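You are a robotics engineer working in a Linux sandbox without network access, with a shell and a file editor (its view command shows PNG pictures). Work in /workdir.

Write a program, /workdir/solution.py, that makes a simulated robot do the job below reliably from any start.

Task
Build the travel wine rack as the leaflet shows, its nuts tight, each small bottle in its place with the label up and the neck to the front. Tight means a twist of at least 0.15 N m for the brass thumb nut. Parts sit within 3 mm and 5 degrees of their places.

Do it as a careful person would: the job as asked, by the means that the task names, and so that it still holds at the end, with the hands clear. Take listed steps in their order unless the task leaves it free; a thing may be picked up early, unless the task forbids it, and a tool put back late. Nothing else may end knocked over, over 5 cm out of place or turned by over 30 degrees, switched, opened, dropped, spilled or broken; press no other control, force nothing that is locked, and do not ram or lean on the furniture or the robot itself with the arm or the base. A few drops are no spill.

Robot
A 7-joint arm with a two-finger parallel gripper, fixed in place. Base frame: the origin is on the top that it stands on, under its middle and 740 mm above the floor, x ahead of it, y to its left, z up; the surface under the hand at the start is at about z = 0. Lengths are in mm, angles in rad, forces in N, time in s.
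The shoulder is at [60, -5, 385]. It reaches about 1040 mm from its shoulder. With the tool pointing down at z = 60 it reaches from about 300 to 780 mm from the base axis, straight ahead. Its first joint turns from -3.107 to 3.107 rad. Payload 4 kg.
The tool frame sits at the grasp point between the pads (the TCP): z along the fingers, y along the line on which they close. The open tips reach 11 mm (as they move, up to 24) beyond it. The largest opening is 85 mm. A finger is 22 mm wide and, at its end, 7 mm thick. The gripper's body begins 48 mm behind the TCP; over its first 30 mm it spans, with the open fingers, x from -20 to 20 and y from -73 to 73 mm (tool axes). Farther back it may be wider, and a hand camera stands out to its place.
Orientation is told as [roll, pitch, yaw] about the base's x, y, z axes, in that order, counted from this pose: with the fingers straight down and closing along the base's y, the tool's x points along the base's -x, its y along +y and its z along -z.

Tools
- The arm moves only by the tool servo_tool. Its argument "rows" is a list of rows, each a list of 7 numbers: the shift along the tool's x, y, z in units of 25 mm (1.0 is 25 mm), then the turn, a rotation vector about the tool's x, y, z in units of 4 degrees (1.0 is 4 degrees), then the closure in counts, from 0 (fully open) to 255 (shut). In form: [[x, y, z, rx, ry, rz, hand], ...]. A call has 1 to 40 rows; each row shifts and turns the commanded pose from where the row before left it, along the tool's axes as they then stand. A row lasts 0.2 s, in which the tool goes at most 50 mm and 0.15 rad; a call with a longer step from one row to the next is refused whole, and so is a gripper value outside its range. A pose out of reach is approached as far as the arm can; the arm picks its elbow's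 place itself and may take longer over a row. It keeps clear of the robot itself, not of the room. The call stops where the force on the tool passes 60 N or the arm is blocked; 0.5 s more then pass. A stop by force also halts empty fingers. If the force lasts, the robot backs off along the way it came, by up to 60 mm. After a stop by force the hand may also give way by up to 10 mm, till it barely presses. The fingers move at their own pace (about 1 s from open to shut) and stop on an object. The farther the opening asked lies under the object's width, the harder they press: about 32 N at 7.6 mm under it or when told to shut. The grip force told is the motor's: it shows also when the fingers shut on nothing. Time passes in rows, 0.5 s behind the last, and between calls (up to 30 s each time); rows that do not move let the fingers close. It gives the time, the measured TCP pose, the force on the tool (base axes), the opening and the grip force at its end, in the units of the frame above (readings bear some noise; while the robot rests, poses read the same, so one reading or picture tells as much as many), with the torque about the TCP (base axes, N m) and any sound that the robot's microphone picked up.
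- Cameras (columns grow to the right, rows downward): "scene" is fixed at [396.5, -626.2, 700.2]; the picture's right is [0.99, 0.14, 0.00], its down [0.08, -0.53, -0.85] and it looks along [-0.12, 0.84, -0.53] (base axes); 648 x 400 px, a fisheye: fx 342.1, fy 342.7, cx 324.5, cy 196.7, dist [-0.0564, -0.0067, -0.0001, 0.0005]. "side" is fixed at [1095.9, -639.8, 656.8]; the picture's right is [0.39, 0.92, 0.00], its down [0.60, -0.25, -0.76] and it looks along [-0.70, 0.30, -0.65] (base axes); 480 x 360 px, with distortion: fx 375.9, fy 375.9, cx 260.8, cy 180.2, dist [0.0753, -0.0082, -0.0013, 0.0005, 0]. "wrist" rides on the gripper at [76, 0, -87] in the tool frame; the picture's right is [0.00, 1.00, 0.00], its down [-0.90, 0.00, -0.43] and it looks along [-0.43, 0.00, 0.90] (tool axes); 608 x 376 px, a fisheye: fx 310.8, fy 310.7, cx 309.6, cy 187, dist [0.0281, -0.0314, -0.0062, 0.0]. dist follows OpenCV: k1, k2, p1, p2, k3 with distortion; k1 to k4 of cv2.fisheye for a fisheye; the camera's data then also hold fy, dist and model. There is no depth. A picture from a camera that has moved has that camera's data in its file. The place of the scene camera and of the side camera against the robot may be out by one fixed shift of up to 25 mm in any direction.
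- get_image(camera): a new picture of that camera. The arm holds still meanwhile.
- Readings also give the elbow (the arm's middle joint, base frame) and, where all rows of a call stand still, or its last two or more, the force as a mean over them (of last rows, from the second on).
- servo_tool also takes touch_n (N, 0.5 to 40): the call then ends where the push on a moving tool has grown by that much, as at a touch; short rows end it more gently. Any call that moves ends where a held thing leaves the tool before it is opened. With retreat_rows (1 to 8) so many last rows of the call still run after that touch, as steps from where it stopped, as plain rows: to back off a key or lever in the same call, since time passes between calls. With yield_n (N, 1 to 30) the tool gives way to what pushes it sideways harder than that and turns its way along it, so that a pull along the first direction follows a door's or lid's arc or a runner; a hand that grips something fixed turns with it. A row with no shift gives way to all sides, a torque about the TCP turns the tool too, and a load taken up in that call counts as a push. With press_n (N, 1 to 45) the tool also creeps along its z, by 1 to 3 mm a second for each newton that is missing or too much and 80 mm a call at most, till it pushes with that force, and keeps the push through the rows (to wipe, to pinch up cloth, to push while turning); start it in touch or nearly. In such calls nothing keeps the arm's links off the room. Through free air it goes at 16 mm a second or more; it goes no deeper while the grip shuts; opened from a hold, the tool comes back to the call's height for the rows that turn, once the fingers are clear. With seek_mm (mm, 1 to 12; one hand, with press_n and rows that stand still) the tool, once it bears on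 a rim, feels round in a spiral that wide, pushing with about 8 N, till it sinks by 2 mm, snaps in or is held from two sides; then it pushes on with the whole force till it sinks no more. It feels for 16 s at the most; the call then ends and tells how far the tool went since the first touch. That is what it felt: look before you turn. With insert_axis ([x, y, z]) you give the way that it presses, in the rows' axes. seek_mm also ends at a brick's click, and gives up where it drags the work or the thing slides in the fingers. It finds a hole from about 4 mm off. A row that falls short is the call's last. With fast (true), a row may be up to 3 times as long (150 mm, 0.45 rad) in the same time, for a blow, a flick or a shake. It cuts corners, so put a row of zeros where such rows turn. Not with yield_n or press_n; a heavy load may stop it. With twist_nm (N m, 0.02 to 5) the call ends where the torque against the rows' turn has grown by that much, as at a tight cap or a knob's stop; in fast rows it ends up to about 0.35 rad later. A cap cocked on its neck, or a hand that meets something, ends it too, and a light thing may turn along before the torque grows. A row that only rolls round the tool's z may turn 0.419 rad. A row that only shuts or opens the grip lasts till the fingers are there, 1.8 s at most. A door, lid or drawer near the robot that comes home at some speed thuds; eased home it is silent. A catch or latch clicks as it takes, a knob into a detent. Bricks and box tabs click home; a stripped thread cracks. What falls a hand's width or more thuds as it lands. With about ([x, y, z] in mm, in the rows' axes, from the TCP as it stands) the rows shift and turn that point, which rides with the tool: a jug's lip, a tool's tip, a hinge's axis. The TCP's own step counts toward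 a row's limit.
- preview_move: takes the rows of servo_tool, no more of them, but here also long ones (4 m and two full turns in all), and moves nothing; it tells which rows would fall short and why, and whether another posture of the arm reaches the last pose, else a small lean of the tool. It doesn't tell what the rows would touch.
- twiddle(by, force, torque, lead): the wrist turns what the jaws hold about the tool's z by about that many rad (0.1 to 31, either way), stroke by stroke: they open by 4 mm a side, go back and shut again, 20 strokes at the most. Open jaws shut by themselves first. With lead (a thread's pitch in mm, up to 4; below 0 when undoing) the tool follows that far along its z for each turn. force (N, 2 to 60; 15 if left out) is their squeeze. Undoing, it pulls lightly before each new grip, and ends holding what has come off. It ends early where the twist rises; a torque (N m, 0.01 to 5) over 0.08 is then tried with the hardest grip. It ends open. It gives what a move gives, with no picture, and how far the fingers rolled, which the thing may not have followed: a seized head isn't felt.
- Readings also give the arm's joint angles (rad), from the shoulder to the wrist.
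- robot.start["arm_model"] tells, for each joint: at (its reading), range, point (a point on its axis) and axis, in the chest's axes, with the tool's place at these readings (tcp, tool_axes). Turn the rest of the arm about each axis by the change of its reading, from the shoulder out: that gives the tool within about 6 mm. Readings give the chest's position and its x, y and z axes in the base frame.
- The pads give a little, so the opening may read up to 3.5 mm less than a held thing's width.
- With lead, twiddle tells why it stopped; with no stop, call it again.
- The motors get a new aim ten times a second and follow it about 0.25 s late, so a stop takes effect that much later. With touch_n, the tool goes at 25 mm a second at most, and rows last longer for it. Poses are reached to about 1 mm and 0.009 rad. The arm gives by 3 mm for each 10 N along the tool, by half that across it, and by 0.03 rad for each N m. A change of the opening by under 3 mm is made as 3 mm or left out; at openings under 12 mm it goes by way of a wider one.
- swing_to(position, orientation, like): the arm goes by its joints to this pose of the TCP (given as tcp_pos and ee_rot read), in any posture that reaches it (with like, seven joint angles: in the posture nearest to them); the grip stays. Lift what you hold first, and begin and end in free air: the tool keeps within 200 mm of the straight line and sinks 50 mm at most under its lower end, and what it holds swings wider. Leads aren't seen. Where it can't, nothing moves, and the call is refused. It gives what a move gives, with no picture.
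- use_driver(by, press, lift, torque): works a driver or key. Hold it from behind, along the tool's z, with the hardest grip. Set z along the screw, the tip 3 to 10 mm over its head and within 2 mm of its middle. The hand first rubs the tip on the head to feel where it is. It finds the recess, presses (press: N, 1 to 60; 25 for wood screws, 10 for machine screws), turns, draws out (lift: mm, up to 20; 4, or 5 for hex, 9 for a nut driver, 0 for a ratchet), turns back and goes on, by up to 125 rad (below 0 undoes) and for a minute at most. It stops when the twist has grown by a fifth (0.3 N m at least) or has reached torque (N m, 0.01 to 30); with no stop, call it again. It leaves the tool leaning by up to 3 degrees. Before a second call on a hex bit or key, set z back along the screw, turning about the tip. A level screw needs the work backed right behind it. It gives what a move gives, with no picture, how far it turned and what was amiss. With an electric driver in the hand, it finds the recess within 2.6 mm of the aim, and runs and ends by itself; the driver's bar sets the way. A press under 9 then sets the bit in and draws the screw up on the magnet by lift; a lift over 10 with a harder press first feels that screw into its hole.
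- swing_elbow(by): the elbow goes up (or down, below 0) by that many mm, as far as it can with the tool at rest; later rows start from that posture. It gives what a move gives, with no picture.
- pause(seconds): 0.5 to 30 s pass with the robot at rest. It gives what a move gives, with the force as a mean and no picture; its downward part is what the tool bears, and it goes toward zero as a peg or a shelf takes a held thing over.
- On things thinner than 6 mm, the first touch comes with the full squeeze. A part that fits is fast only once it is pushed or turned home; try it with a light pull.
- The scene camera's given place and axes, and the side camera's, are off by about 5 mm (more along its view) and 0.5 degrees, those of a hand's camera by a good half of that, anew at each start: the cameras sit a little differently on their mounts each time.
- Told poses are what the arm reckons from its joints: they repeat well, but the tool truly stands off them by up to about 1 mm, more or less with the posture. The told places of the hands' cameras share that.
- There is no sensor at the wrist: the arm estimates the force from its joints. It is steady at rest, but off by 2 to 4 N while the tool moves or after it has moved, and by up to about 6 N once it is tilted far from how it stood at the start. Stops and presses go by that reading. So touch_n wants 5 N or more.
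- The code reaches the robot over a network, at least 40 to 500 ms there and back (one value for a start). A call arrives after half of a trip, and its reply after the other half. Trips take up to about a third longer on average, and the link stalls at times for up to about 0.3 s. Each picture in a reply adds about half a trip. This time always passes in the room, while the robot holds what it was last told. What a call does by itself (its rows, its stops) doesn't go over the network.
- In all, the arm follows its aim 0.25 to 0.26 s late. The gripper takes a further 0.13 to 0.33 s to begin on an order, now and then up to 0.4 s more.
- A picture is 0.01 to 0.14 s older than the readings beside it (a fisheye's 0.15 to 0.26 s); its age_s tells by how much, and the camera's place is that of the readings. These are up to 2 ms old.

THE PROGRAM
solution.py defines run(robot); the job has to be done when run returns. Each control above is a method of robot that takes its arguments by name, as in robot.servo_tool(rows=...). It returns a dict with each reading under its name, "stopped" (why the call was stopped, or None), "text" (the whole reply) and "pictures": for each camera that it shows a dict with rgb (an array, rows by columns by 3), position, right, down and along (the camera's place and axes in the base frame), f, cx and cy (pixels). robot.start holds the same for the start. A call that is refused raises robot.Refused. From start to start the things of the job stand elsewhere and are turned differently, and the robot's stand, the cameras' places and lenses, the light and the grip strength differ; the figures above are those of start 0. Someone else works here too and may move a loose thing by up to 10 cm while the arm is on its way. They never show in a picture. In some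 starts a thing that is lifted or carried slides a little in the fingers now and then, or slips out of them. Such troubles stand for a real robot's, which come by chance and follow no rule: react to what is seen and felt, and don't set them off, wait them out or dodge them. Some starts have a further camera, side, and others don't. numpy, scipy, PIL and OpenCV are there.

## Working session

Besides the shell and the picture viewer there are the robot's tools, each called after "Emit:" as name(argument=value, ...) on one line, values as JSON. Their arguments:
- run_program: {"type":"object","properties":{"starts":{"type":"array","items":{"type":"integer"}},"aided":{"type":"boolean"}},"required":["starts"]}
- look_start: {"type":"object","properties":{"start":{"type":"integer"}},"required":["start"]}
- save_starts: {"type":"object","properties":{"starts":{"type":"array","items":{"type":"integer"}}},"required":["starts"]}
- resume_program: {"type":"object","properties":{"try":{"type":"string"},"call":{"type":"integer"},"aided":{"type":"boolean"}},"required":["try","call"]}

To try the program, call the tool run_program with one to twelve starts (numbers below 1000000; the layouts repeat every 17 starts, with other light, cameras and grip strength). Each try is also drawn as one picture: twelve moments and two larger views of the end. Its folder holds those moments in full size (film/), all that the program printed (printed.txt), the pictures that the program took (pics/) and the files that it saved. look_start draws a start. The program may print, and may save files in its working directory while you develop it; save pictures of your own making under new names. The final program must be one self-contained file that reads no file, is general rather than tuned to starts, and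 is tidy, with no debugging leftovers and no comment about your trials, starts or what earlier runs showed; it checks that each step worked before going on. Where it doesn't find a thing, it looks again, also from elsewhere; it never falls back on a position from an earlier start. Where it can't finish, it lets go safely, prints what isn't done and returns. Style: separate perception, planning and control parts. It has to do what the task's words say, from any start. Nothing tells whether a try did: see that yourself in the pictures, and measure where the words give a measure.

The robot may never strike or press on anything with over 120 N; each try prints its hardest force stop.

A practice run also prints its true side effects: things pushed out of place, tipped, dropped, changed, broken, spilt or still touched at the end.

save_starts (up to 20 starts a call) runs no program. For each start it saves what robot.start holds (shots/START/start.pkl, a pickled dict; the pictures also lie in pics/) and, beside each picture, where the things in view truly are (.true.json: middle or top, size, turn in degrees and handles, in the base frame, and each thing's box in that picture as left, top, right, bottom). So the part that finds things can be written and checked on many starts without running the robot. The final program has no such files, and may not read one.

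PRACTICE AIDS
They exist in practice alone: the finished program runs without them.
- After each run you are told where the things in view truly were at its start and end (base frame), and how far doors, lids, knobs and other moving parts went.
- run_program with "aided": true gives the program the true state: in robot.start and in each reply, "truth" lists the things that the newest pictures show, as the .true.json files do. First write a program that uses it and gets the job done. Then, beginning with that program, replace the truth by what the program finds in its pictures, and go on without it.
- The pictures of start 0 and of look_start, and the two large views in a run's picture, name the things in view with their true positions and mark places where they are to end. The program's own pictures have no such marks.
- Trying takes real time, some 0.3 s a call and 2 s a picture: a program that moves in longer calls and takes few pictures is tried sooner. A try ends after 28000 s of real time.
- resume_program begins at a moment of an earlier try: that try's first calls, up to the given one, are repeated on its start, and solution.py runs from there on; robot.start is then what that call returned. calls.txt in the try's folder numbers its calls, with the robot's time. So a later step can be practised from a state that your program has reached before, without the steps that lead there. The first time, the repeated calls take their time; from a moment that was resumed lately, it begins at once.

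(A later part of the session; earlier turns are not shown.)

```bash
cd /workdir && cat src/p_arm.py src/r_handle.py src/s_job.py
```

```text
# =============================================================================
# Control: the arm
# =============================================================================
OPEN, SHUT = 85.0, 0.0


class Arm:
    """Moves the hand, and keeps track of the pose that the robot was last told."""

    def __init__(self, robot):
        self.robot = robot
        self.closure = 0
        self.dither = np.random.default_rng(0)
        self._note(robot.start)
        self.aim = self.tool
        self.mount = self.tool.inverse @ told_camera(robot.start["pictures"]["wrist"])

    def _note(self, reply):
        self.reply = reply
        self.tool = Pose(reply["tcp_pos"], Rotation.from_euler("xyz", reply["ee_rot"]).as_matrix() @ TOOL_DOWN)
        self.opening = reply["gripper_width"]
        self.force = np.array(reply["contact_force"], float)
        self.torque = np.array(reply["wrist_torque"], float)
        self.joints = reply["joint angles"]
        return reply

    def call(self, tool, **arguments):
        """Uses a tool that leaves the hand wherever it sees fit."""
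        reply = self._note(getattr(self.robot, tool)(**arguments))
        self.aim = self.tool
        return reply

    def _rows(self, poses):
        rows = []
        for pose in poses:
            step = self.aim.step_to(pose)
            rows.append([*(step[:3] / 25).tolist(), *(step[3:] / np.radians(4)).tolist(), self.closure])
            self.aim = pose
        return rows

    def follow(self, poses, **how):
        """Runs through the poses, one a row; tells why it stopped, if it did."""
        rows = self._rows(poses)
        for first in range(0, len(rows), 40):
            stopped = self._note(self.robot.servo_tool(rows=rows[first:first + 40], **how))["stopped"]
            if stopped:
                self.aim = self.tool
                return stopped
        return None

    def error(self):
        """Where the tool is against its aim, in the base's axes."""
        return np.append(self.tool.p - self.aim.p, Rotation.from_matrix(self.tool.R @ self.aim.R.T).as_rotvec())

    def _adopt(self, error):
        self.aim = Pose(self.aim.p + error[:3], turn(error[3:]) @ self.aim.R)

    def move(self, *goals, step=45.0, rest=0, **how):
        poses, start, roll = [], self.aim, self.joints[6]
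        for goal in goals:
            poses += path(start, goal, roll, step)
            if abs(wrap(lean_and_yaw(goal)[1] - lean_and_yaw(start)[1])) > 0.3:
                roll = wrist_roll(goal)
            start = goal
        return self.follow(poses + [start] * rest, **how)

    def land(self, goal, within=0.25, yaw_within=0.0015, tries=14):
        """Comes to rest on a pose more finely than the motors' least step, by
        leaving it along the axes that are still out and coming back."""
        limits = np.array([within, within, 1.0, 0.005, 0.005, yaw_within])
        least = np.array([0.55, 0.55, 1.0, 0.005, 0.005, 0.005])
        self.move(goal, rest=4)
        for attempt in range(tries):
            error = self.error()
            out = np.abs(error) > limits * (1 + max(0, attempt - 6) / 8)
            if not out.any():
                break
            self._adopt(error * np.where(np.abs(error) > least, 0.7, 0.2) * out)
            away = out * self.dither.uniform(2, 4, 6) * self.dither.choice([-1, 1], 6)
            detour = Pose(goal.p + [away[0], away[1], abs(away[2])], turn(0.007 * away[3:]) @ goal.R)
            self.follow([detour] * 2 + [goal] * 5)
        return attempt

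    def set_opening(self, width):
        self.closure = 255 if width <= 0 else int(np.clip(round((85.3 - width) / 0.335), 0, 255))

    def grip(self, width):
        self.set_opening(width)
        self.follow([self.aim])

    def look(self):
        picture = self.robot.get_image(camera="wrist")["pictures"]["wrist"]
        return View(picture, self.tool, self.opening, self.mount)


# =============================================================================
# Control: taking, threading, laying down and screwing
# =============================================================================
IN_SIGHT = 0.5
NUT_ON_TIP = ROD_TOP - 3.2
TIGHT = 0.25
RAIL_TRIES = [(0, 0, 0), (0, 0, 0), (0, 0.7, 0), (0, -0.7, 0), (0, 0, 0.006), (0, 0, -0.006), (1.5, 0, 0), (-1.5, 0, 0),
              (0, 1.4, 0), (0, -1.4, 0)]
ROUND_TRIES = [(0, 0, 0), *0.9 * spokes(0, 5 / 3 * np.pi, 6), *1.8 * spokes(0.5, 0.5 + 7 / 4 * np.pi, 8)]


class Handler(Surveyor):
    """Moves one part at a time, watching and feeling how it goes."""

    def __init__(self, arm, scene):
        super().__init__(arm, scene)
        self.move = self.seen_hold = None

    def holding(self):
        return self.scene.held is not None and abs(self.arm.opening - self.scene.held.kind.width) < 3.6

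    def feel(self, goal, step, touch_n):
        """Moves gently; tells whether something was touched."""
        stopped = self.arm.move(goal, step=step, touch_n=touch_n)
        if stopped and "force" not in stopped:
            raise Mishap(stopped)
        return bool(stopped)

    def sight(self, part, view, within):
        """Refits a loose part to a view; if it is not there, forgets it."""
        yaw = 0 if part.kind in ROUND else 0.004 * within
        fit = self.scene.fit(part, [view], ROUND_SLACK if part.kind in ROUND else LYING_SLACK, [within, within, 0, 0, 0, yaw])
        if fit.quality < IN_SIGHT:
            self.scene.parts.remove(part)
            raise Mishap(f"the {part} is not where it was")
        part.pose = fit.pose

    def take(self, move):
        arm, scene, part, grasp = self.arm, self.scene, move.part, move.grasp
        self.move, part.pose = move, move.start
        arm.set_opening(grasp.opening)
        self.cruise(within_reach(backed(part.pose @ grasp.tool, 130)))
        self.sight(part, arm.look(), 7)
        self.sight(part, self.look_from(backed(part.pose @ grasp.tool, 45)), 3)
        if self.feel(part.pose @ grasp.tool, 5, 7):
            self.go(backed(arm.aim, 45), step=12)
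            raise Mishap(f"the fingers met something beside the {part}")
        for _ in range(3):
            arm.land(part.pose @ grasp.tool, 0.3, 0.003, 5)
            self.sight(part, arm.look(), 2)
            if np.abs(arm.tool.step_to(part.pose @ grasp.tool)[:2]).max() < 1.3:
                break
        move.start, scene.held, scene.hold = part.pose, part, arm.tool.inverse @ part.pose
        arm.grip(SHUT)
        if not self.holding():
            raise Mishap(f"the fingers did not close on the {part}")
        self.seen_hold = None
        self.sight_hold(self.look_from(arm.aim.shifted(40 * UP)))

    def sight_hold(self, view):
        """Refits the held part in the hand; gives how it has shifted."""
        scene, part = self.scene, self.scene.held
        fit = scene.fit(part, [view], HOLD_SLACK[part.kind], [3, 1, 3, 0, 0, 0])
        if not self.holding() or fit.quality < IN_SIGHT:
            raise Mishap(f"the {part} has slipped")
        seen, before = view.tool.inverse @ fit.pose, scene.hold
        if part.kind not in ROUND:
            scene.hold = seen
        elif self.seen_hold is None:
            self.seen_hold = seen
        elif np.linalg.norm(seen.p - self.seen_hold.p) > 1.5:
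            scene.hold, self.seen_hold = seen @ self.seen_hold.inverse @ before, seen
        return before.step_to(scene.hold)

    def carrying(self, place, z):
        """The tool pose that has the held part at this height over a place on the rack."""
        return self.scene.base.pose @ Pose([place.p[0], place.p[1], z], place.R) @ self.scene.hold.inverse

    def held_z(self):
        return self.arm.tool(self.scene.hold.p)[2]

    def hover(self, place, z):
        """Brings the held part over a place on the rack, and looks at both."""
        for _ in range(3):
            if np.linalg.norm((self.carrying(place, z).p - self.arm.aim.p)[:2]) > 10:
                self.cruise(self.carrying(place, z))
            else:
                self.go(self.carrying(place, z), step=12, rest=6)
            view = self.arm.look()
            self.sight_hold(view)
            if self.sight_base(view):
                return
        raise Mishap("the base is not seen clearly from over it")

    def find_rods(self, place):
        """Gets the held part's holes over the rods' tips."""
        arm, kind = self.arm, self.scene.held.kind
        for x, y, yaw in RAIL_TRIES if kind is RAILS else ROUND_TRIES:
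            self.hover(place, ROD_TOP + 28)
            aim = place @ Pose.flat(x, y, 0, yaw)
            self.go(self.carrying(aim, ROD_TOP + 12))
            if not self.feel(self.carrying(aim, ROD_TOP + 4), 4, 7):
                arm.land(self.carrying(aim, ROD_TOP + 4), tries=6)
                self.feel(self.carrying(aim, ROD_TOP - 8), 3, 6)
            depth = ROD_TOP - self.held_z()
            if kind is RAILS and depth > 4:
                depth -= ROD_X * abs(self.sight_hold(self.look_from(arm.aim))[4])
            if depth > (2 if kind is NUTS else 5):
                return aim
        raise Mishap(f"the {kind.name} does not go onto the rods")

    def thread(self, place):
        """Slides the held rail or spacer down the rods to its place."""
        aim = self.find_rods(place)
        if not self.feel(self.carrying(aim, place.p[2] + 5), 5, 14):
            self.feel(self.carrying(aim, place.p[2] - 4), 2, 6)
        if self.held_z() > place.p[2] + 12:
            self.go(self.carrying(aim, ROD_TOP + 28), step=8)
            raise Mishap(f"the {self.scene.held} sticks on the rods")
        self.let_go(self.scene.base.pose @ place, True)

    def lay_down(self, goal, fitted):
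        """Sets the held part down from just above its goal."""
        def tool(over):
            return goal.shifted(over * UP) @ self.scene.hold.inverse
        if not self.feel(tool(4), 5, 9):
            self.arm.land(tool(4), 0.3, 0.003, 5)
            self.feel(tool(-4), 1, 5)
        if self.held_z() > goal.p[2] + 6:
            raise Mishap(f"the {self.scene.held} met something on its way down")
        self.let_go(goal, fitted)

    def cradle(self, place):
        self.hover(place, place.p[2] + 60)
        self.lay_down(self.scene.base.pose @ place, True)

    def park(self, goal):
        self.cruise(goal.shifted(60 * UP) @ self.scene.hold.inverse)
        self.sight_hold(self.arm.look())
        self.lay_down(goal, False)

    def let_go(self, pose, fitted):
        part = self.scene.held
        self.arm.grip(self.move.grasp.opening)
        part.pose, part.fitted, self.scene.held = pose, fitted, None
        self.go(backed(self.arm.aim, 30), step=10)

    def screw(self, place):
        """Sets the held nut on its rod and turns it, stroke by stroke, till it is tight."""
        arm, scene, grasp = self.arm, self.scene, self.move.grasp
        run = [scene.base.pose.inverse @ pose for pose in stroke(scene.base.pose @ place, grasp)]
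        self.find_rods(run[0])
        top, turned = self.held_z() - 0.5, 0.0

        def turning(pose, angle):
            return self.carrying(pose, max(top - THREAD_PITCH * angle / (2 * np.pi), NUT_Z))
        while turned < 60:
            stopped = arm.follow([turning(pose, turned + STROKE_STEP * i) for i, pose in enumerate(run)], twist_nm=TIGHT)
            turned += STROKE_STEP * (len(run) - 1)
            if stopped:
                break
            arm.grip(grasp.opening)
            arm.follow([turning(pose, turned) for pose in run[::-1]])
            arm.land(turning(run[0], turned), 0.4, 0.02, 3)
            arm.grip(SHUT)
        self.let_go(scene.base.pose @ place, True)


# =============================================================================
# The job
# =============================================================================
TRIES = 6


class Builder:
    """Follows the leaflet, step by step."""

    def __init__(self, robot):
        self.arm, self.scene = Arm(robot), Scene()
        self.hands = Handler(self.arm, self.scene)
        self.steps = [("two lower rails", RAILS, rail_places(LOWER_Z)),
                      ("the lower bottles", BOTTLES, bottle_places(LOWER_ROW, LOWER_Z)),
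                      ("four spacers", SPACERS, rod_places(SPACER_Z)),
                      ("two upper rails", RAILS, rail_places(UPPER_Z)),
                      ("four nuts", NUTS, rod_places(NUT_Z)),
                      ("the upper bottles", BOTTLES, bottle_places(UPPER_ROW, UPPER_Z))]

    def survey(self):
        self.hands.find_kit(self.hands.find_base())

    def build(self):
        while self.steps:
            _, kind, places = self.steps[0]
            mishaps = 0
            while self.open_places(places):
                try:
                    self.advance(kind, self.open_places(places))
                except Mishap as mishap:
                    print("mishap:", mishap)
                    mishaps += 1
                    if mishaps > TRIES:
                        raise
                    self.recover()
            self.steps.pop(0)
        self.hands.cruise(round_of_looks(self.scene.base.pose.p, HIGH_Z, (0.0,))[0])

    def open_places(self, places):
        fitted = [part.pose.p for part in self.scene.parts if part.fitted]
        return {name: place for name, place in places.items()
                if all(np.linalg.norm(self.scene.base.pose(place.p) - point) > 10 for point in fitted)}

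    def plan(self, kind, places):
        scene = self.scene
        goals = {name: scene.base.pose @ place for name, place in places.items()}
        if kind is BOTTLES:
            return plan_bottles(scene, goals)
        goal = next(iter(goals.values()))
        moves = [plan_move(part, [goal], scene.others(part), clutter(part)) for part in scene.loose(kind)]
        return min(filter(None, moves), key=lambda move: move.cost, default=None)

    def advance(self, kind, places):
        """Makes one move towards filling these places."""
        move = self.plan(kind, places)
        if move is None:
            raise Trouble(f"no {kind.name} can be brought to its place")
        place = self.scene.base.pose.inverse @ move.goal
        self.hands.take(move)
        if kind is NUTS:
            self.hands.screw(place)
        elif kind is not BOTTLES:
            self.hands.thread(place)
        elif place.p[2] > SPACER_Z:
            self.hands.cradle(place)
        else:
            self.hands.park(move.goal)

    def recover(self):
        raise Trouble("no recovery")


def run(robot):
    builder = Builder(robot)
    try:
        builder.survey()
        builder.build()
    except (Trouble, robot.Refused) as trouble:
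        print(f"Stopped: {trouble}. Not done: {', '.join(step[0] for step in builder.steps)}.")
```

```bash
cd /workdir && cat src/b_cam.py src/d_fit.py src/f_find.py src/g_scene.py
```

```text
# =============================================================================
# Perception: pictures
# =============================================================================
def told_camera(picture):
    u, _, vt = np.linalg.svd(np.array([picture[k] for k in ("right", "down", "along")], float).T)
    return Pose(picture["position"], u @ vt)


class View:
    """One picture of the wrist camera, with the tool's pose when it was taken
    and the camera's mount, which is its pose in the tool frame."""

    def __init__(self, picture, tool, opening, mount):
        self.rgb = np.ascontiguousarray(picture["rgb"][..., :3])
        self.focal = np.array([picture["f"], picture.get("fy", picture["f"])], float)
        self.centre = np.array([picture["cx"], picture["cy"]], float)
        self.dist = np.array(picture.get("dist", [0, 0, 0, 0]), float)
        self.tool, self.opening = tool, opening
        self.remount(mount)
        r, g, b = np.moveaxis(self.rgb.astype(np.float32), 2, 0)
        self.channels = np.dstack([(r + 2 * g + b) / 4, r - g, (r + g) / 2 - b])
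        self.free = self._lens_mask() & ~self.covered([tool(h) for h in finger_hulls(opening)], 4)

    def remount(self, mount):
        self.mount, self.camera = mount, self.tool @ mount

    def _stretch(self, angle):
        return 1 + sum(k * angle ** (2 * i + 2) for i, k in enumerate(self.dist))

    def project(self, points):
        q = (np.asarray(points, float) - self.camera.p) @ self.camera.R
        radius = np.maximum(np.hypot(q[..., 0], q[..., 1]), 1e-9)
        angle = np.minimum(np.arctan2(radius, q[..., 2]), 1.3)
        return self.centre + self.focal * q[..., :2] * (angle * self._stretch(angle) / radius)[..., None]

    def rays(self, pixels):
        q = (np.asarray(pixels, float) - self.centre) / self.focal
        radius = np.maximum(np.hypot(q[..., 0], q[..., 1]), 1e-9)
        angle = radius
        for _ in range(8):
            angle = radius / self._stretch(angle)
        local = np.concatenate([q * (np.sin(angle) / radius)[..., None], np.cos(angle)[..., None]], -1)
        return local @ self.camera.R.T

    def on_level(self, pixels, z):
        rays = self.rays(pixels)
        return self.camera.p + rays * ((z - self.camera.p[2]) / rays[..., 2])[..., None]

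    def _lens_mask(self):
        rows, cols = np.indices(self.rgb.shape[:2])
        mask = np.hypot(cols - self.centre[0], rows - self.centre[1]) < 0.98 * self.focal[0]
        mask[:3] = mask[-3:] = False
        mask[:, :3] = mask[:, -3:] = False
        return mask

    def covered(self, hulls, margin=2):
        """The pixels behind which these convex point sets stand."""
        mask = np.zeros(self.rgb.shape[:2], np.uint8)
        for hull in hulls:
            pixels = self.project(hull).astype(np.float32)
            cv2.fillConvexPoly(mask, np.round(cv2.convexHull(pixels)).astype(np.int32), 1)
        return cv2.dilate(mask, np.ones((2 * margin + 1,) * 2, np.uint8)) > 0

    def sample(self, image, pixels):
        flat = pixels.reshape(-1, pixels.shape[-2], 2).astype(np.float32)
        values = cv2.remap(image, flat[..., 0], flat[..., 1], cv2.INTER_LINEAR, borderMode=cv2.BORDER_REPLICATE)
        return values.reshape(pixels.shape[:-1] + image.shape[2:])

    @staticmethod
    def inside(mask, pixels):
        col, row = np.moveaxis(np.round(pixels).astype(int), -1, 0)
        within = (col >= 0) & (col < mask.shape[1]) & (row >= 0) & (row < mask.shape[0])
        return within & mask[np.clip(row, 0, mask.shape[0] - 1), np.clip(col, 0, mask.shape[1] - 1)]


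# =============================================================================
# Perception: fitting an outline to pictures
# =============================================================================
PROFILE_STEP = 0.5


class Probes:
    """Edge strength across a part's predicted outline in one picture."""

    def __init__(self, view, edges, pose, reach, in_the_way=()):
        self.offsets = np.arange(-reach, reach + 0.01, PROFILE_STEP)
        across = np.arange(-reach - 0.5, reach + 0.51, PROFILE_STEP)
        parts = []
        every = pose(np.vstack([edge.points for edge in edges]))
        hidden = sum((other.hides(view.camera.p, every) for other in in_the_way), np.zeros(len(every))) > 0
        for edge, unseen in zip(edges, np.split(hidden, np.cumsum([len(edge.points) for edge in edges]))):
            world = pose(edge.points)
            pixels = view.project(world)
            along = np.gradient(pixels, axis=0)
            length = np.maximum(np.linalg.norm(along, axis=1), 1e-6)
            normal = along[:, ::-1] * [1, -1] / length[:, None]
            seen = ~unseen & view.inside(view.free, pixels + 2 * normal) & view.inside(view.free, pixels - 2 * normal)
            if seen.sum() < 3:
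                continue
            profile = view.sample(view.channels, pixels[:, None] + across[:, None] * normal[:, None])
            slope = ndimage.uniform_filter1d(profile[:, 2:] - profile[:, :-2], 3, axis=0, mode="nearest")
            outward = np.sign(((view.project(world + 0.1 * edge.out @ pose.R.T) - pixels) * normal).sum(1))
            weight = edge.weight * np.minimum(length / 2, 1)
            columns = (edge.points, pixels, normal, outward, weight, np.linalg.norm(slope, axis=2),
                       np.full(len(pixels), edge.tag))
            parts.append([column[seen] for column in columns])
        self.count = sum(len(part[0]) for part in parts)
        if not self.count:
            return
        (self.points, self.pixels, self.normal, self.outward, self.weight, self.strength,
         self.tags) = (np.concatenate(column) for column in zip(*parts))
        sizes = np.array([1e-2] * 3 + [1e-4] * 3)
        self.slopes = np.column_stack([
            ((view.project(pose.nudged(step)(self.points)) - self.pixels) * self.normal).sum(1) / size
            for step, size in zip(np.diag(sizes), sizes)] + [self.outward])
        seen = view.camera.inverse @ pose
        shifts = self.slopes[:, :3] @ seen.R.T
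        turns = self.slopes[:, 3:6] @ seen.R.T + np.cross(seen.p, shifts)
        self.slopes = np.hstack([self.slopes, -shifts, -turns])

    def support(self, steps):
        """How well the picture bears out the outline after each of these steps."""
        index = np.round((steps @ self.slopes[:, :6].T - self.offsets[0]) / PROFILE_STEP).astype(int)
        level = self.strength / (self.strength + 8.0)
        level = np.pad(level - level.mean(1, keepdims=True), ((0, 0), (1, 1)))
        return level[np.arange(self.count), np.clip(index + 1, 0, level.shape[1] - 1)] @ self.weight

    def peaks(self, spread):
        """The offset and the strength of the likeliest edge on each probe."""
        s = self.strength
        is_peak = (s[:, 1:-1] >= s[:, :-2]) & (s[:, 1:-1] > s[:, 2:])
        merit = is_peak * s[:, 1:-1] * np.exp(-0.5 * (self.offsets[1:-1] / spread) ** 2)
        best, rows = merit.argmax(1) + 1, np.arange(self.count)
        a, b, c = s[rows, best - 1], s[rows, best], s[rows, best + 1]
        fine = np.clip(0.5 * (a - c) / np.minimum(a - 2 * b + c, -1e-6), -0.5, 0.5)
        return self.offsets[best] + PROFILE_STEP * fine, b * (merit.max(1) > 0)


class Fit:
    """A pose, the share of the outline that was found there, and in how many views."""

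    def __init__(self, pose, quality=0.0, views=0, doubt=np.full(6, np.inf), shares=None):
        self.pose, self.quality, self.views, self.doubt, self.shares = pose, quality, views, doubt, shares or {}


def fit_outline(shape, views, pose, slack, search=None, in_the_way=(), mount_slack=np.zeros(6)):
    """Fits a part's pose to the edges in some pictures.

    shape(eye) gives its outline, `slack` how far each of its six coordinates is
    trusted, and `search` how far to try each of them first.  The outline may look
    a little too wide or too narrow all round.  With `mount_slack`, the camera's
    mount is fitted too, and the views take the new one.
    """
    def probe(at, reach):
        found = [Probes(view, shape(at.inverse(view.camera.p)), at, reach, in_the_way) for view in views]
        return [probes for probes in found if probes.count]

    if search is not None:
        pose = search_outline(probe, pose, np.asarray(search, float))
    prior, prior_mount, bloom = pose, views[0].mount, 0.0
    firmness = 1 / np.maximum(np.hstack([slack, 0.5, mount_slack]), 1e-6) ** 2
    for spread in (9.0, 7.0, 5.0, 3.0) * bool(np.any(mount_slack)) + (2.0, 1.5, 1.2, 1.0, 1.0):
        probes = probe(pose, max(4.0, 2 * spread))
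        if not probes:
            return Fit(pose)
        offset, strength = np.concatenate([p.peaks(spread + 0.5) for p in probes], axis=1)
        slopes = np.concatenate([p.slopes for p in probes])
        weight = np.concatenate([p.weight for p in probes])
        home = np.hstack([pose.step_to(prior), 0, views[0].mount.step_to(prior_mount)])
        step = bloom * np.eye(13)[6]
        for _ in range(4):
            miss = offset - slopes @ step
            trust = weight * strength ** 2 / (strength ** 2 + 36) / (1 + (2 * miss / spread) ** 2) ** 2
            normal = (slopes.T * trust) @ slopes + np.diag(firmness)
            step = np.linalg.solve(normal, (slopes.T * trust) @ offset + firmness * home)
        pose, bloom = pose.nudged(step), step[6]
        if np.any(mount_slack):
            for view in views:
                view.remount(view.mount.nudged(step[7:]))
    found = (np.abs(miss) < 0.9) & (strength > 3)
    tags = np.concatenate([p.tags for p in probes])
    shares = {tag: found[tags == tag].mean() for tag in set(tags)}
    return Fit(pose, found @ weight / max(weight.sum(), 15), len(probes), np.sqrt(np.diag(np.linalg.inv(normal)))[:6], shares)


def search_outline(probe, pose, search):
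    """The best of a grid of poses round a guess, coarsely and then finely."""
    for _ in range(2):
        probes = probe(pose, 1.0)
        if not probes:
            break
        rates = np.percentile(np.abs(np.concatenate([p.slopes[:, :6] for p in probes])), 90, axis=0)
        spans = search * rates
        grain = max(1.0, (np.prod(2 * spans[spans > 0.5] + 1) / 4000) ** (1 / max(1, (spans > 0.5).sum())))
        counts = np.round(spans / grain).astype(int)
        axes = [np.linspace(-s, s, 2 * n + 1) if n else [0.0] for s, n in zip(search, counts)]
        steps = np.stack(np.meshgrid(*axes), -1).reshape(-1, 6)
        support = 0
        for p in probe(pose, np.ceil(min(45, np.linalg.norm(spans) + 3))):
            p.strength = ndimage.maximum_filter1d(p.strength, 2 * int(grain - 0.01) + 1, axis=1)
            support = support + p.support(steps)
        pose = pose.nudged(steps[np.argmax(support)])
        search = np.minimum(search, (grain + 1.5) / np.maximum(rates, 1e-6))
    return pose


# =============================================================================
# Perception: finding parts
# =============================================================================
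# A colour's tint is (log red/green, log green/blue).
TINTS = {"red": (0.65, -0.10), "blue": (-0.26, -0.45), "green": (-0.48, 0.24),
         "yellow": (0.05, 0.40), "purple": (0.30, -0.50), "brass": (0.11, 0.38), "walnut": (0.21, 0.10)}


def likeness(view, colour):
    """How much each pixel has of a colour, from 0 to about 1."""
    red, green, blue = np.moveaxis(np.log(view.rgb + np.float32(12)), 2, 0)
    tint, light = red - green + 1j * (green - blue), (red + green + blue) / 3
    if colour == "walnut":
        return 0.5 * (5.3 - np.maximum(light, 4.7)) - np.abs(tint - complex(*TINTS[colour])).astype(np.float32)
    if colour == "white":
        return np.clip((light - 4.9) / 0.5 - np.abs(tint) / 0.2, 0, 1)
    tint = tint / complex(*TINTS[colour])
    return np.clip(1.6 * (tint.real - 1.5 * np.abs(tint.imag)), 0, 1).astype(np.float32)


class Ground:
    """A square grid on the bench, on which several pictures are laid together."""

    def __init__(self, views, centre, half, grain):
        self.views, self.grain, self.rim = views, grain, int(170 / grain)
        steps = grain * np.arange(-int(half / grain) - self.rim, int(half / grain) + self.rim + 1)
        self.xy = np.dstack(np.meshgrid(centre[0] + steps, centre[1] + steps))
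        self.size = len(steps) - 2 * self.rim
        self.layout = lru_cache(None)(self._layout)

    def _layout(self, view, z):
        points = np.dstack([self.xy, np.full(self.xy.shape[:2], z)])
        pixels, sight = view.project(points), view.camera.p - points
        seen = ndimage.minimum_filter(view.inside(view.free, pixels), 3)
        return pixels, seen * np.maximum(sight[..., 2] / np.linalg.norm(sight, axis=2) - 0.35, 0) ** 2

    def mean(self, z, layer):
        """The mean of layer(view, pixels) over the pictures that see a cell of this level."""
        total, weights = 0.0, 1e-6
        for view in self.views:
            pixels, weight = self.layout(view, z)
            total, weights = total + layer(view, pixels) * weight, weights + weight
        return total / weights

    def colour(self, z, colour, blur):
        field = self.mean(z, lambda view, pixels: view.sample(likeness(view, colour), pixels))
        return ndimage.gaussian_filter(field.astype(np.float32), blur / self.grain)

    def edges(self, z):
        """Edges on this level as complex numbers, with twice the angle of their normal."""
        def oriented(view, pixels):
            flat = cv2.GaussianBlur(view.sample(view.channels, pixels), (0, 0), 0.7)
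            slope = (np.gradient(flat, axis=1) + 1j * np.gradient(flat, axis=0)) ** 2
            return slope.sum(2) / (np.abs(slope).sum(2) + 6.0 ** 2)
        field = self.mean(z, oriented).astype(np.complex64)
        return ndimage.gaussian_filter(field, 0.8) - ndimage.gaussian_filter(field, 5.0)

    def at(self, field, yaw, xs, ys):
        """For a part turned like this on each cell, the field at some of its points."""
        cells = np.round(Pose.flat(0, 0, 0, yaw)(box(xs, ys, (0,))) / self.grain).astype(int) + self.rim
        stack = np.stack([field[row:row + self.size, col:col + self.size] for col, row, _ in cells])
        return stack.reshape(len(xs), len(ys), self.size, self.size)

    def best(self, score, yaws, count):
        """The poses at which score(yaw) peaks, the best first."""
        top, turn_at = np.full((self.size,) * 2, -np.inf), np.zeros((self.size,) * 2)
        for yaw in yaws:
            value = score(yaw)
            turn_at[value > top] = yaw
            top = np.maximum(top, value)
        cells = np.argwhere((top >= ndimage.maximum_filter(top, int(24 / self.grain) | 1)) & (top > 0.05))
        cells = sorted(map(tuple, cells), key=lambda cell: -top[cell])[:count]
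        return [(top[cell], Pose.flat(*self.xy[self.rim + cell[0], self.rim + cell[1]], 0, turn_at[cell])) for cell in cells]

    def slabs(self, count):
        field, (x, y) = self.edges(SLAB[2]), SLAB[:2] / 2

        def score(yaw):
            long = self.at(field, yaw, np.linspace(10 - x, x - 10, 9), (-y, y)).mean((0, 1))
            short = self.at(field, yaw, (-x, x), np.linspace(10 - y, y - 10, 5)).mean((0, 1))
            return ((short - long) * np.exp(-2j * yaw)).real / 2
        return self.best(score, np.arange(0, np.pi, 0.03), count)

    def rails(self, count):
        field = self.colour(TRAY_Z + 17, "walnut", 2)

        def score(yaw):
            bar = self.at(field, yaw, np.linspace(-124, 124, 9), (-26, -19, -4, 4, 19, 26))
            middle = bar[:, 2:4].min(1)
            sides = middle - np.maximum(bar[:, :2].min(1), bar[:, 4:].min(1))
            ends = middle[[0, -1]] - self.at(field, yaw, (-142, 142), (0,))[:, 0]
            return np.tanh(np.vstack([sides, ends]) / 0.15).mean(0)
        return self.best(score, np.arange(0, np.pi, 0.035), count)

    def bottles(self, colour, count):
        field = self.colour(TRAY_Z + BOTTLE_R + 10, colour, 3)

        def score(yaw):
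            cap = self.at(field, yaw, (62, 88), (0,)).mean((0, 1))
            label = self.at(field, yaw, (-58, -28, 3), (-15, 15)).mean((0, 1))
            glass = self.at(field, yaw, (-76, 20, 32), (-12, 12)).mean((0, 1))
            return (cap + label + 2 * np.minimum(cap, label)) / 4 - glass
        return self.best(score, np.arange(0, 2 * np.pi, 0.07), count)

    def brass(self, heights, count):
        field = sum(self.colour(TRAY_Z + z, "brass", 3) for z in heights) / len(heights)
        ring = np.mean([self.at(field, yaw, (-20, 20), (0,)).mean((0, 1)) for yaw in np.arange(4) * np.pi / 4], 0)
        return self.best(lambda yaw: self.at(field, yaw, (0,), (0,))[0, 0] - ring, [0.0], count)


def strip_evidence(view, base):
    """How plainly the long side that faces this view shows both ends of the strip."""
    side = np.sign(base.inverse(view.camera.p)[1])
    xs = np.outer((-1, 1), STRIP_HALF + np.array([-9, -7, -5, -3, 3, 5, 7, 9])).ravel()
    pixels = view.project(base(box(xs, (side * SLAB[1] / 2,), np.arange(0, SLAB[2]))))
    if not view.inside(view.free, pixels).all():
        return np.nan
    face = view.sample(np.log(view.rgb + np.float32(12)), pixels).reshape(2, 2, 4, -1).mean(2)
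    steps = face[:, 0] - face[:, 1]
    return np.sqrt(max(np.mean(steps[0] * steps[1]), 0.0))


# =============================================================================
# Perception: what is where
# =============================================================================
LYING_SLACK = np.array([4.0, 4.0, 0.7, 1e-4, 1e-4, 0.03])
ROUND_SLACK = np.array([4.0, 4.0, 0.7, 1e-4, 1e-4, 0.0])
BASE_SLACK = np.array([3.0, 3.0, 0.5, 1e-3, 1e-3, 0.02])
MOUNT_SLACK = np.array([4.0, 4.0, 6.0, 0.008, 0.008, 0.008])
HOLD_SLACK = {RAILS: [2.0, 0.6, 1.0, 0.003, 0.02, 0.006], BOTTLES: [2.0, 0.5, 1.0, 0.0, 0.02, 0.006],
              SPACERS: [1.0, 0.5, 0.5, 0.004, 0.01, 0.0], NUTS: [1.0, 0.5, 0.4, 0.002, 0.005, 0.0]}
SURE = {BASE: 0.75, RAILS: 0.8, BOTTLES: 0.62, SPACERS: 0.72, NUTS: 0.72}
KIT = [(BOTTLES, colour) for colour in LOWER_ROW + UPPER_ROW] + 4 * [(RAILS, None), (SPACERS, None), (NUTS, None)]


class Scene:
    """What the robot believes to be on the bench and in its hand."""

    def __init__(self):
        self.base, self.parts, self.beds = None, [], []
        self.held, self.hold = None, None

    def others(self, *but):
        return [part for part in self.parts + [self.base] if part is not None and part not in but]

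    def loose(self, kind):
        return [part for part in self.parts if part.kind is kind and not part.fitted]

    def missing(self):
        wanted = list(KIT)
        for part in self.parts:
            wanted.remove((part.kind, part.colour))
        return wanted

    def fit(self, part, views, slack, search=None):
        if self.held:
            self.held.pose = views[-1].tool @ self.hold
        return fit_outline(part.kind.outline, views, part.pose, slack, search, self.others(part))

    def move_base(self, pose):
        shift = pose @ self.base.pose.inverse
        for part in self.parts:
            if part.fitted:
                part.pose = shift @ part.pose
        self.base.pose = pose

    def calibrate(self, views, pose):
        """Fits the base and the camera's mount together to views from all sides."""
        fit = fit_outline(base_edges, views, pose, [8, 8, 0.3, 0.001, 0.001, 0.05], mount_slack=MOUNT_SLACK)
        if fit.quality > SURE[BASE]:
            self.base = Part(BASE, fit.pose)
        return fit.quality > SURE[BASE]

    def find_base(self, views, centre):
        mount = views[0].mount
        for _, pose in Ground(views, centre, 600, 4.0).slabs(3):
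            if self.calibrate(views, pose):
                return True
            for view in views:
                view.remount(mount)
        return False

    def find_base_again(self, views):
        before = self.base.pose
        for _, pose in Ground(views, before.p, 200, 2.5).slabs(3):
            self.move_base(Pose.flat(*pose.p, before.yaw + wrap(pose.yaw - before.yaw, np.pi)))
            fit = self.fit(self.base, views, BASE_SLACK, [5, 5, 0, 0, 0, 0.03])
            if fit.quality > SURE[BASE] - 0.1:
                self.move_base(fit.pose)
                return True
        self.move_base(before)
        return False

    def find_parts(self, views, centre, half, kinds=(BOTTLES, RAILS, SPACERS, NUTS)):
        """Adds those of the missing parts that these views show round a place."""
        ground = Ground(views, centre, half, max(2.0, half / 160))
        for kind, colour in dict.fromkeys(self.missing()):
            if kind not in kinds:
                continue
            if kind is BOTTLES:
                guesses = ground.bottles(colour, 2)
            else:
                guesses = ground.rails(8) if kind is RAILS else ground.brass((11,) if kind is NUTS else (11, 42), 14)
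            fits = [self._try_guess(kind, pose, views) for score, pose in guesses if score > 0.4]
            for fit in sorted(fits, key=lambda fit: -fit.quality):
                part = Part(kind, fit.pose, colour, views)
                if fit.quality > SURE[kind] and (kind, colour) in self.missing() and not self._crowded(part):
                    self.parts.append(part)

    def _crowded(self, part):
        return any(part.overlaps(other) for other in self.others(self.held))

    def _try_guess(self, kind, pose, views):
        part = Part(kind, pose.shifted((TRAY_Z - 1.5 + kind.rest) * UP))
        if self._crowded(part):
            return Fit(pose)
        search = [6, 6, 0, 0, 0, 0] if kind in ROUND else [10, 6, 0, 0, 0, 0.08 if kind is BOTTLES else 0.04]
        fit = self.fit(part, views, [6, 6, 3, 1e-4, 1e-4, 0 if kind in ROUND else 0.06], search)
        fit.pose.p[2] = kind.rest + (TRAY_Z if fit.pose.p[2] - kind.rest > TRAY_Z / 2 else 0.0)
        return fit if fit.views > 1 or kind not in ROUND else Fit(pose)


def clutter(part):
    """Gives a function that rates a tool pose by the edges, such as a tray's rim,
    that lie where its fingertips would come down beside a round part."""
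    tips = box(np.arange(-12, 13, 3), np.outer((-1, 1), part.kind.width / 2 + np.arange(6, 19, 2)).ravel(), (0,))
    yaws = np.arange(12) * np.pi / 12
    found = [[1e-4] for _ in yaws]
    for view in part.views if part.kind is NUTS else ():
        slope = np.hypot(*np.gradient(np.log(view.channels[..., 0] + 12)))
        for yaw, values in zip(yaws, found):
            points = Pose.flat(*(part.pose.p + 4 * UP), yaw)(tips)
            pixels = view.project(points)
            values.extend(view.sample(slope, pixels)[view.inside(view.free, pixels) & ~part.hides(view.camera.p, points)])
    levels = np.array([np.sqrt(np.mean(np.square(values))) for values in found])
    return lambda tool: 0.5 * np.interp(lean_and_yaw(tool)[1], yaws, levels / levels.min() - 1, period=np.pi)
```

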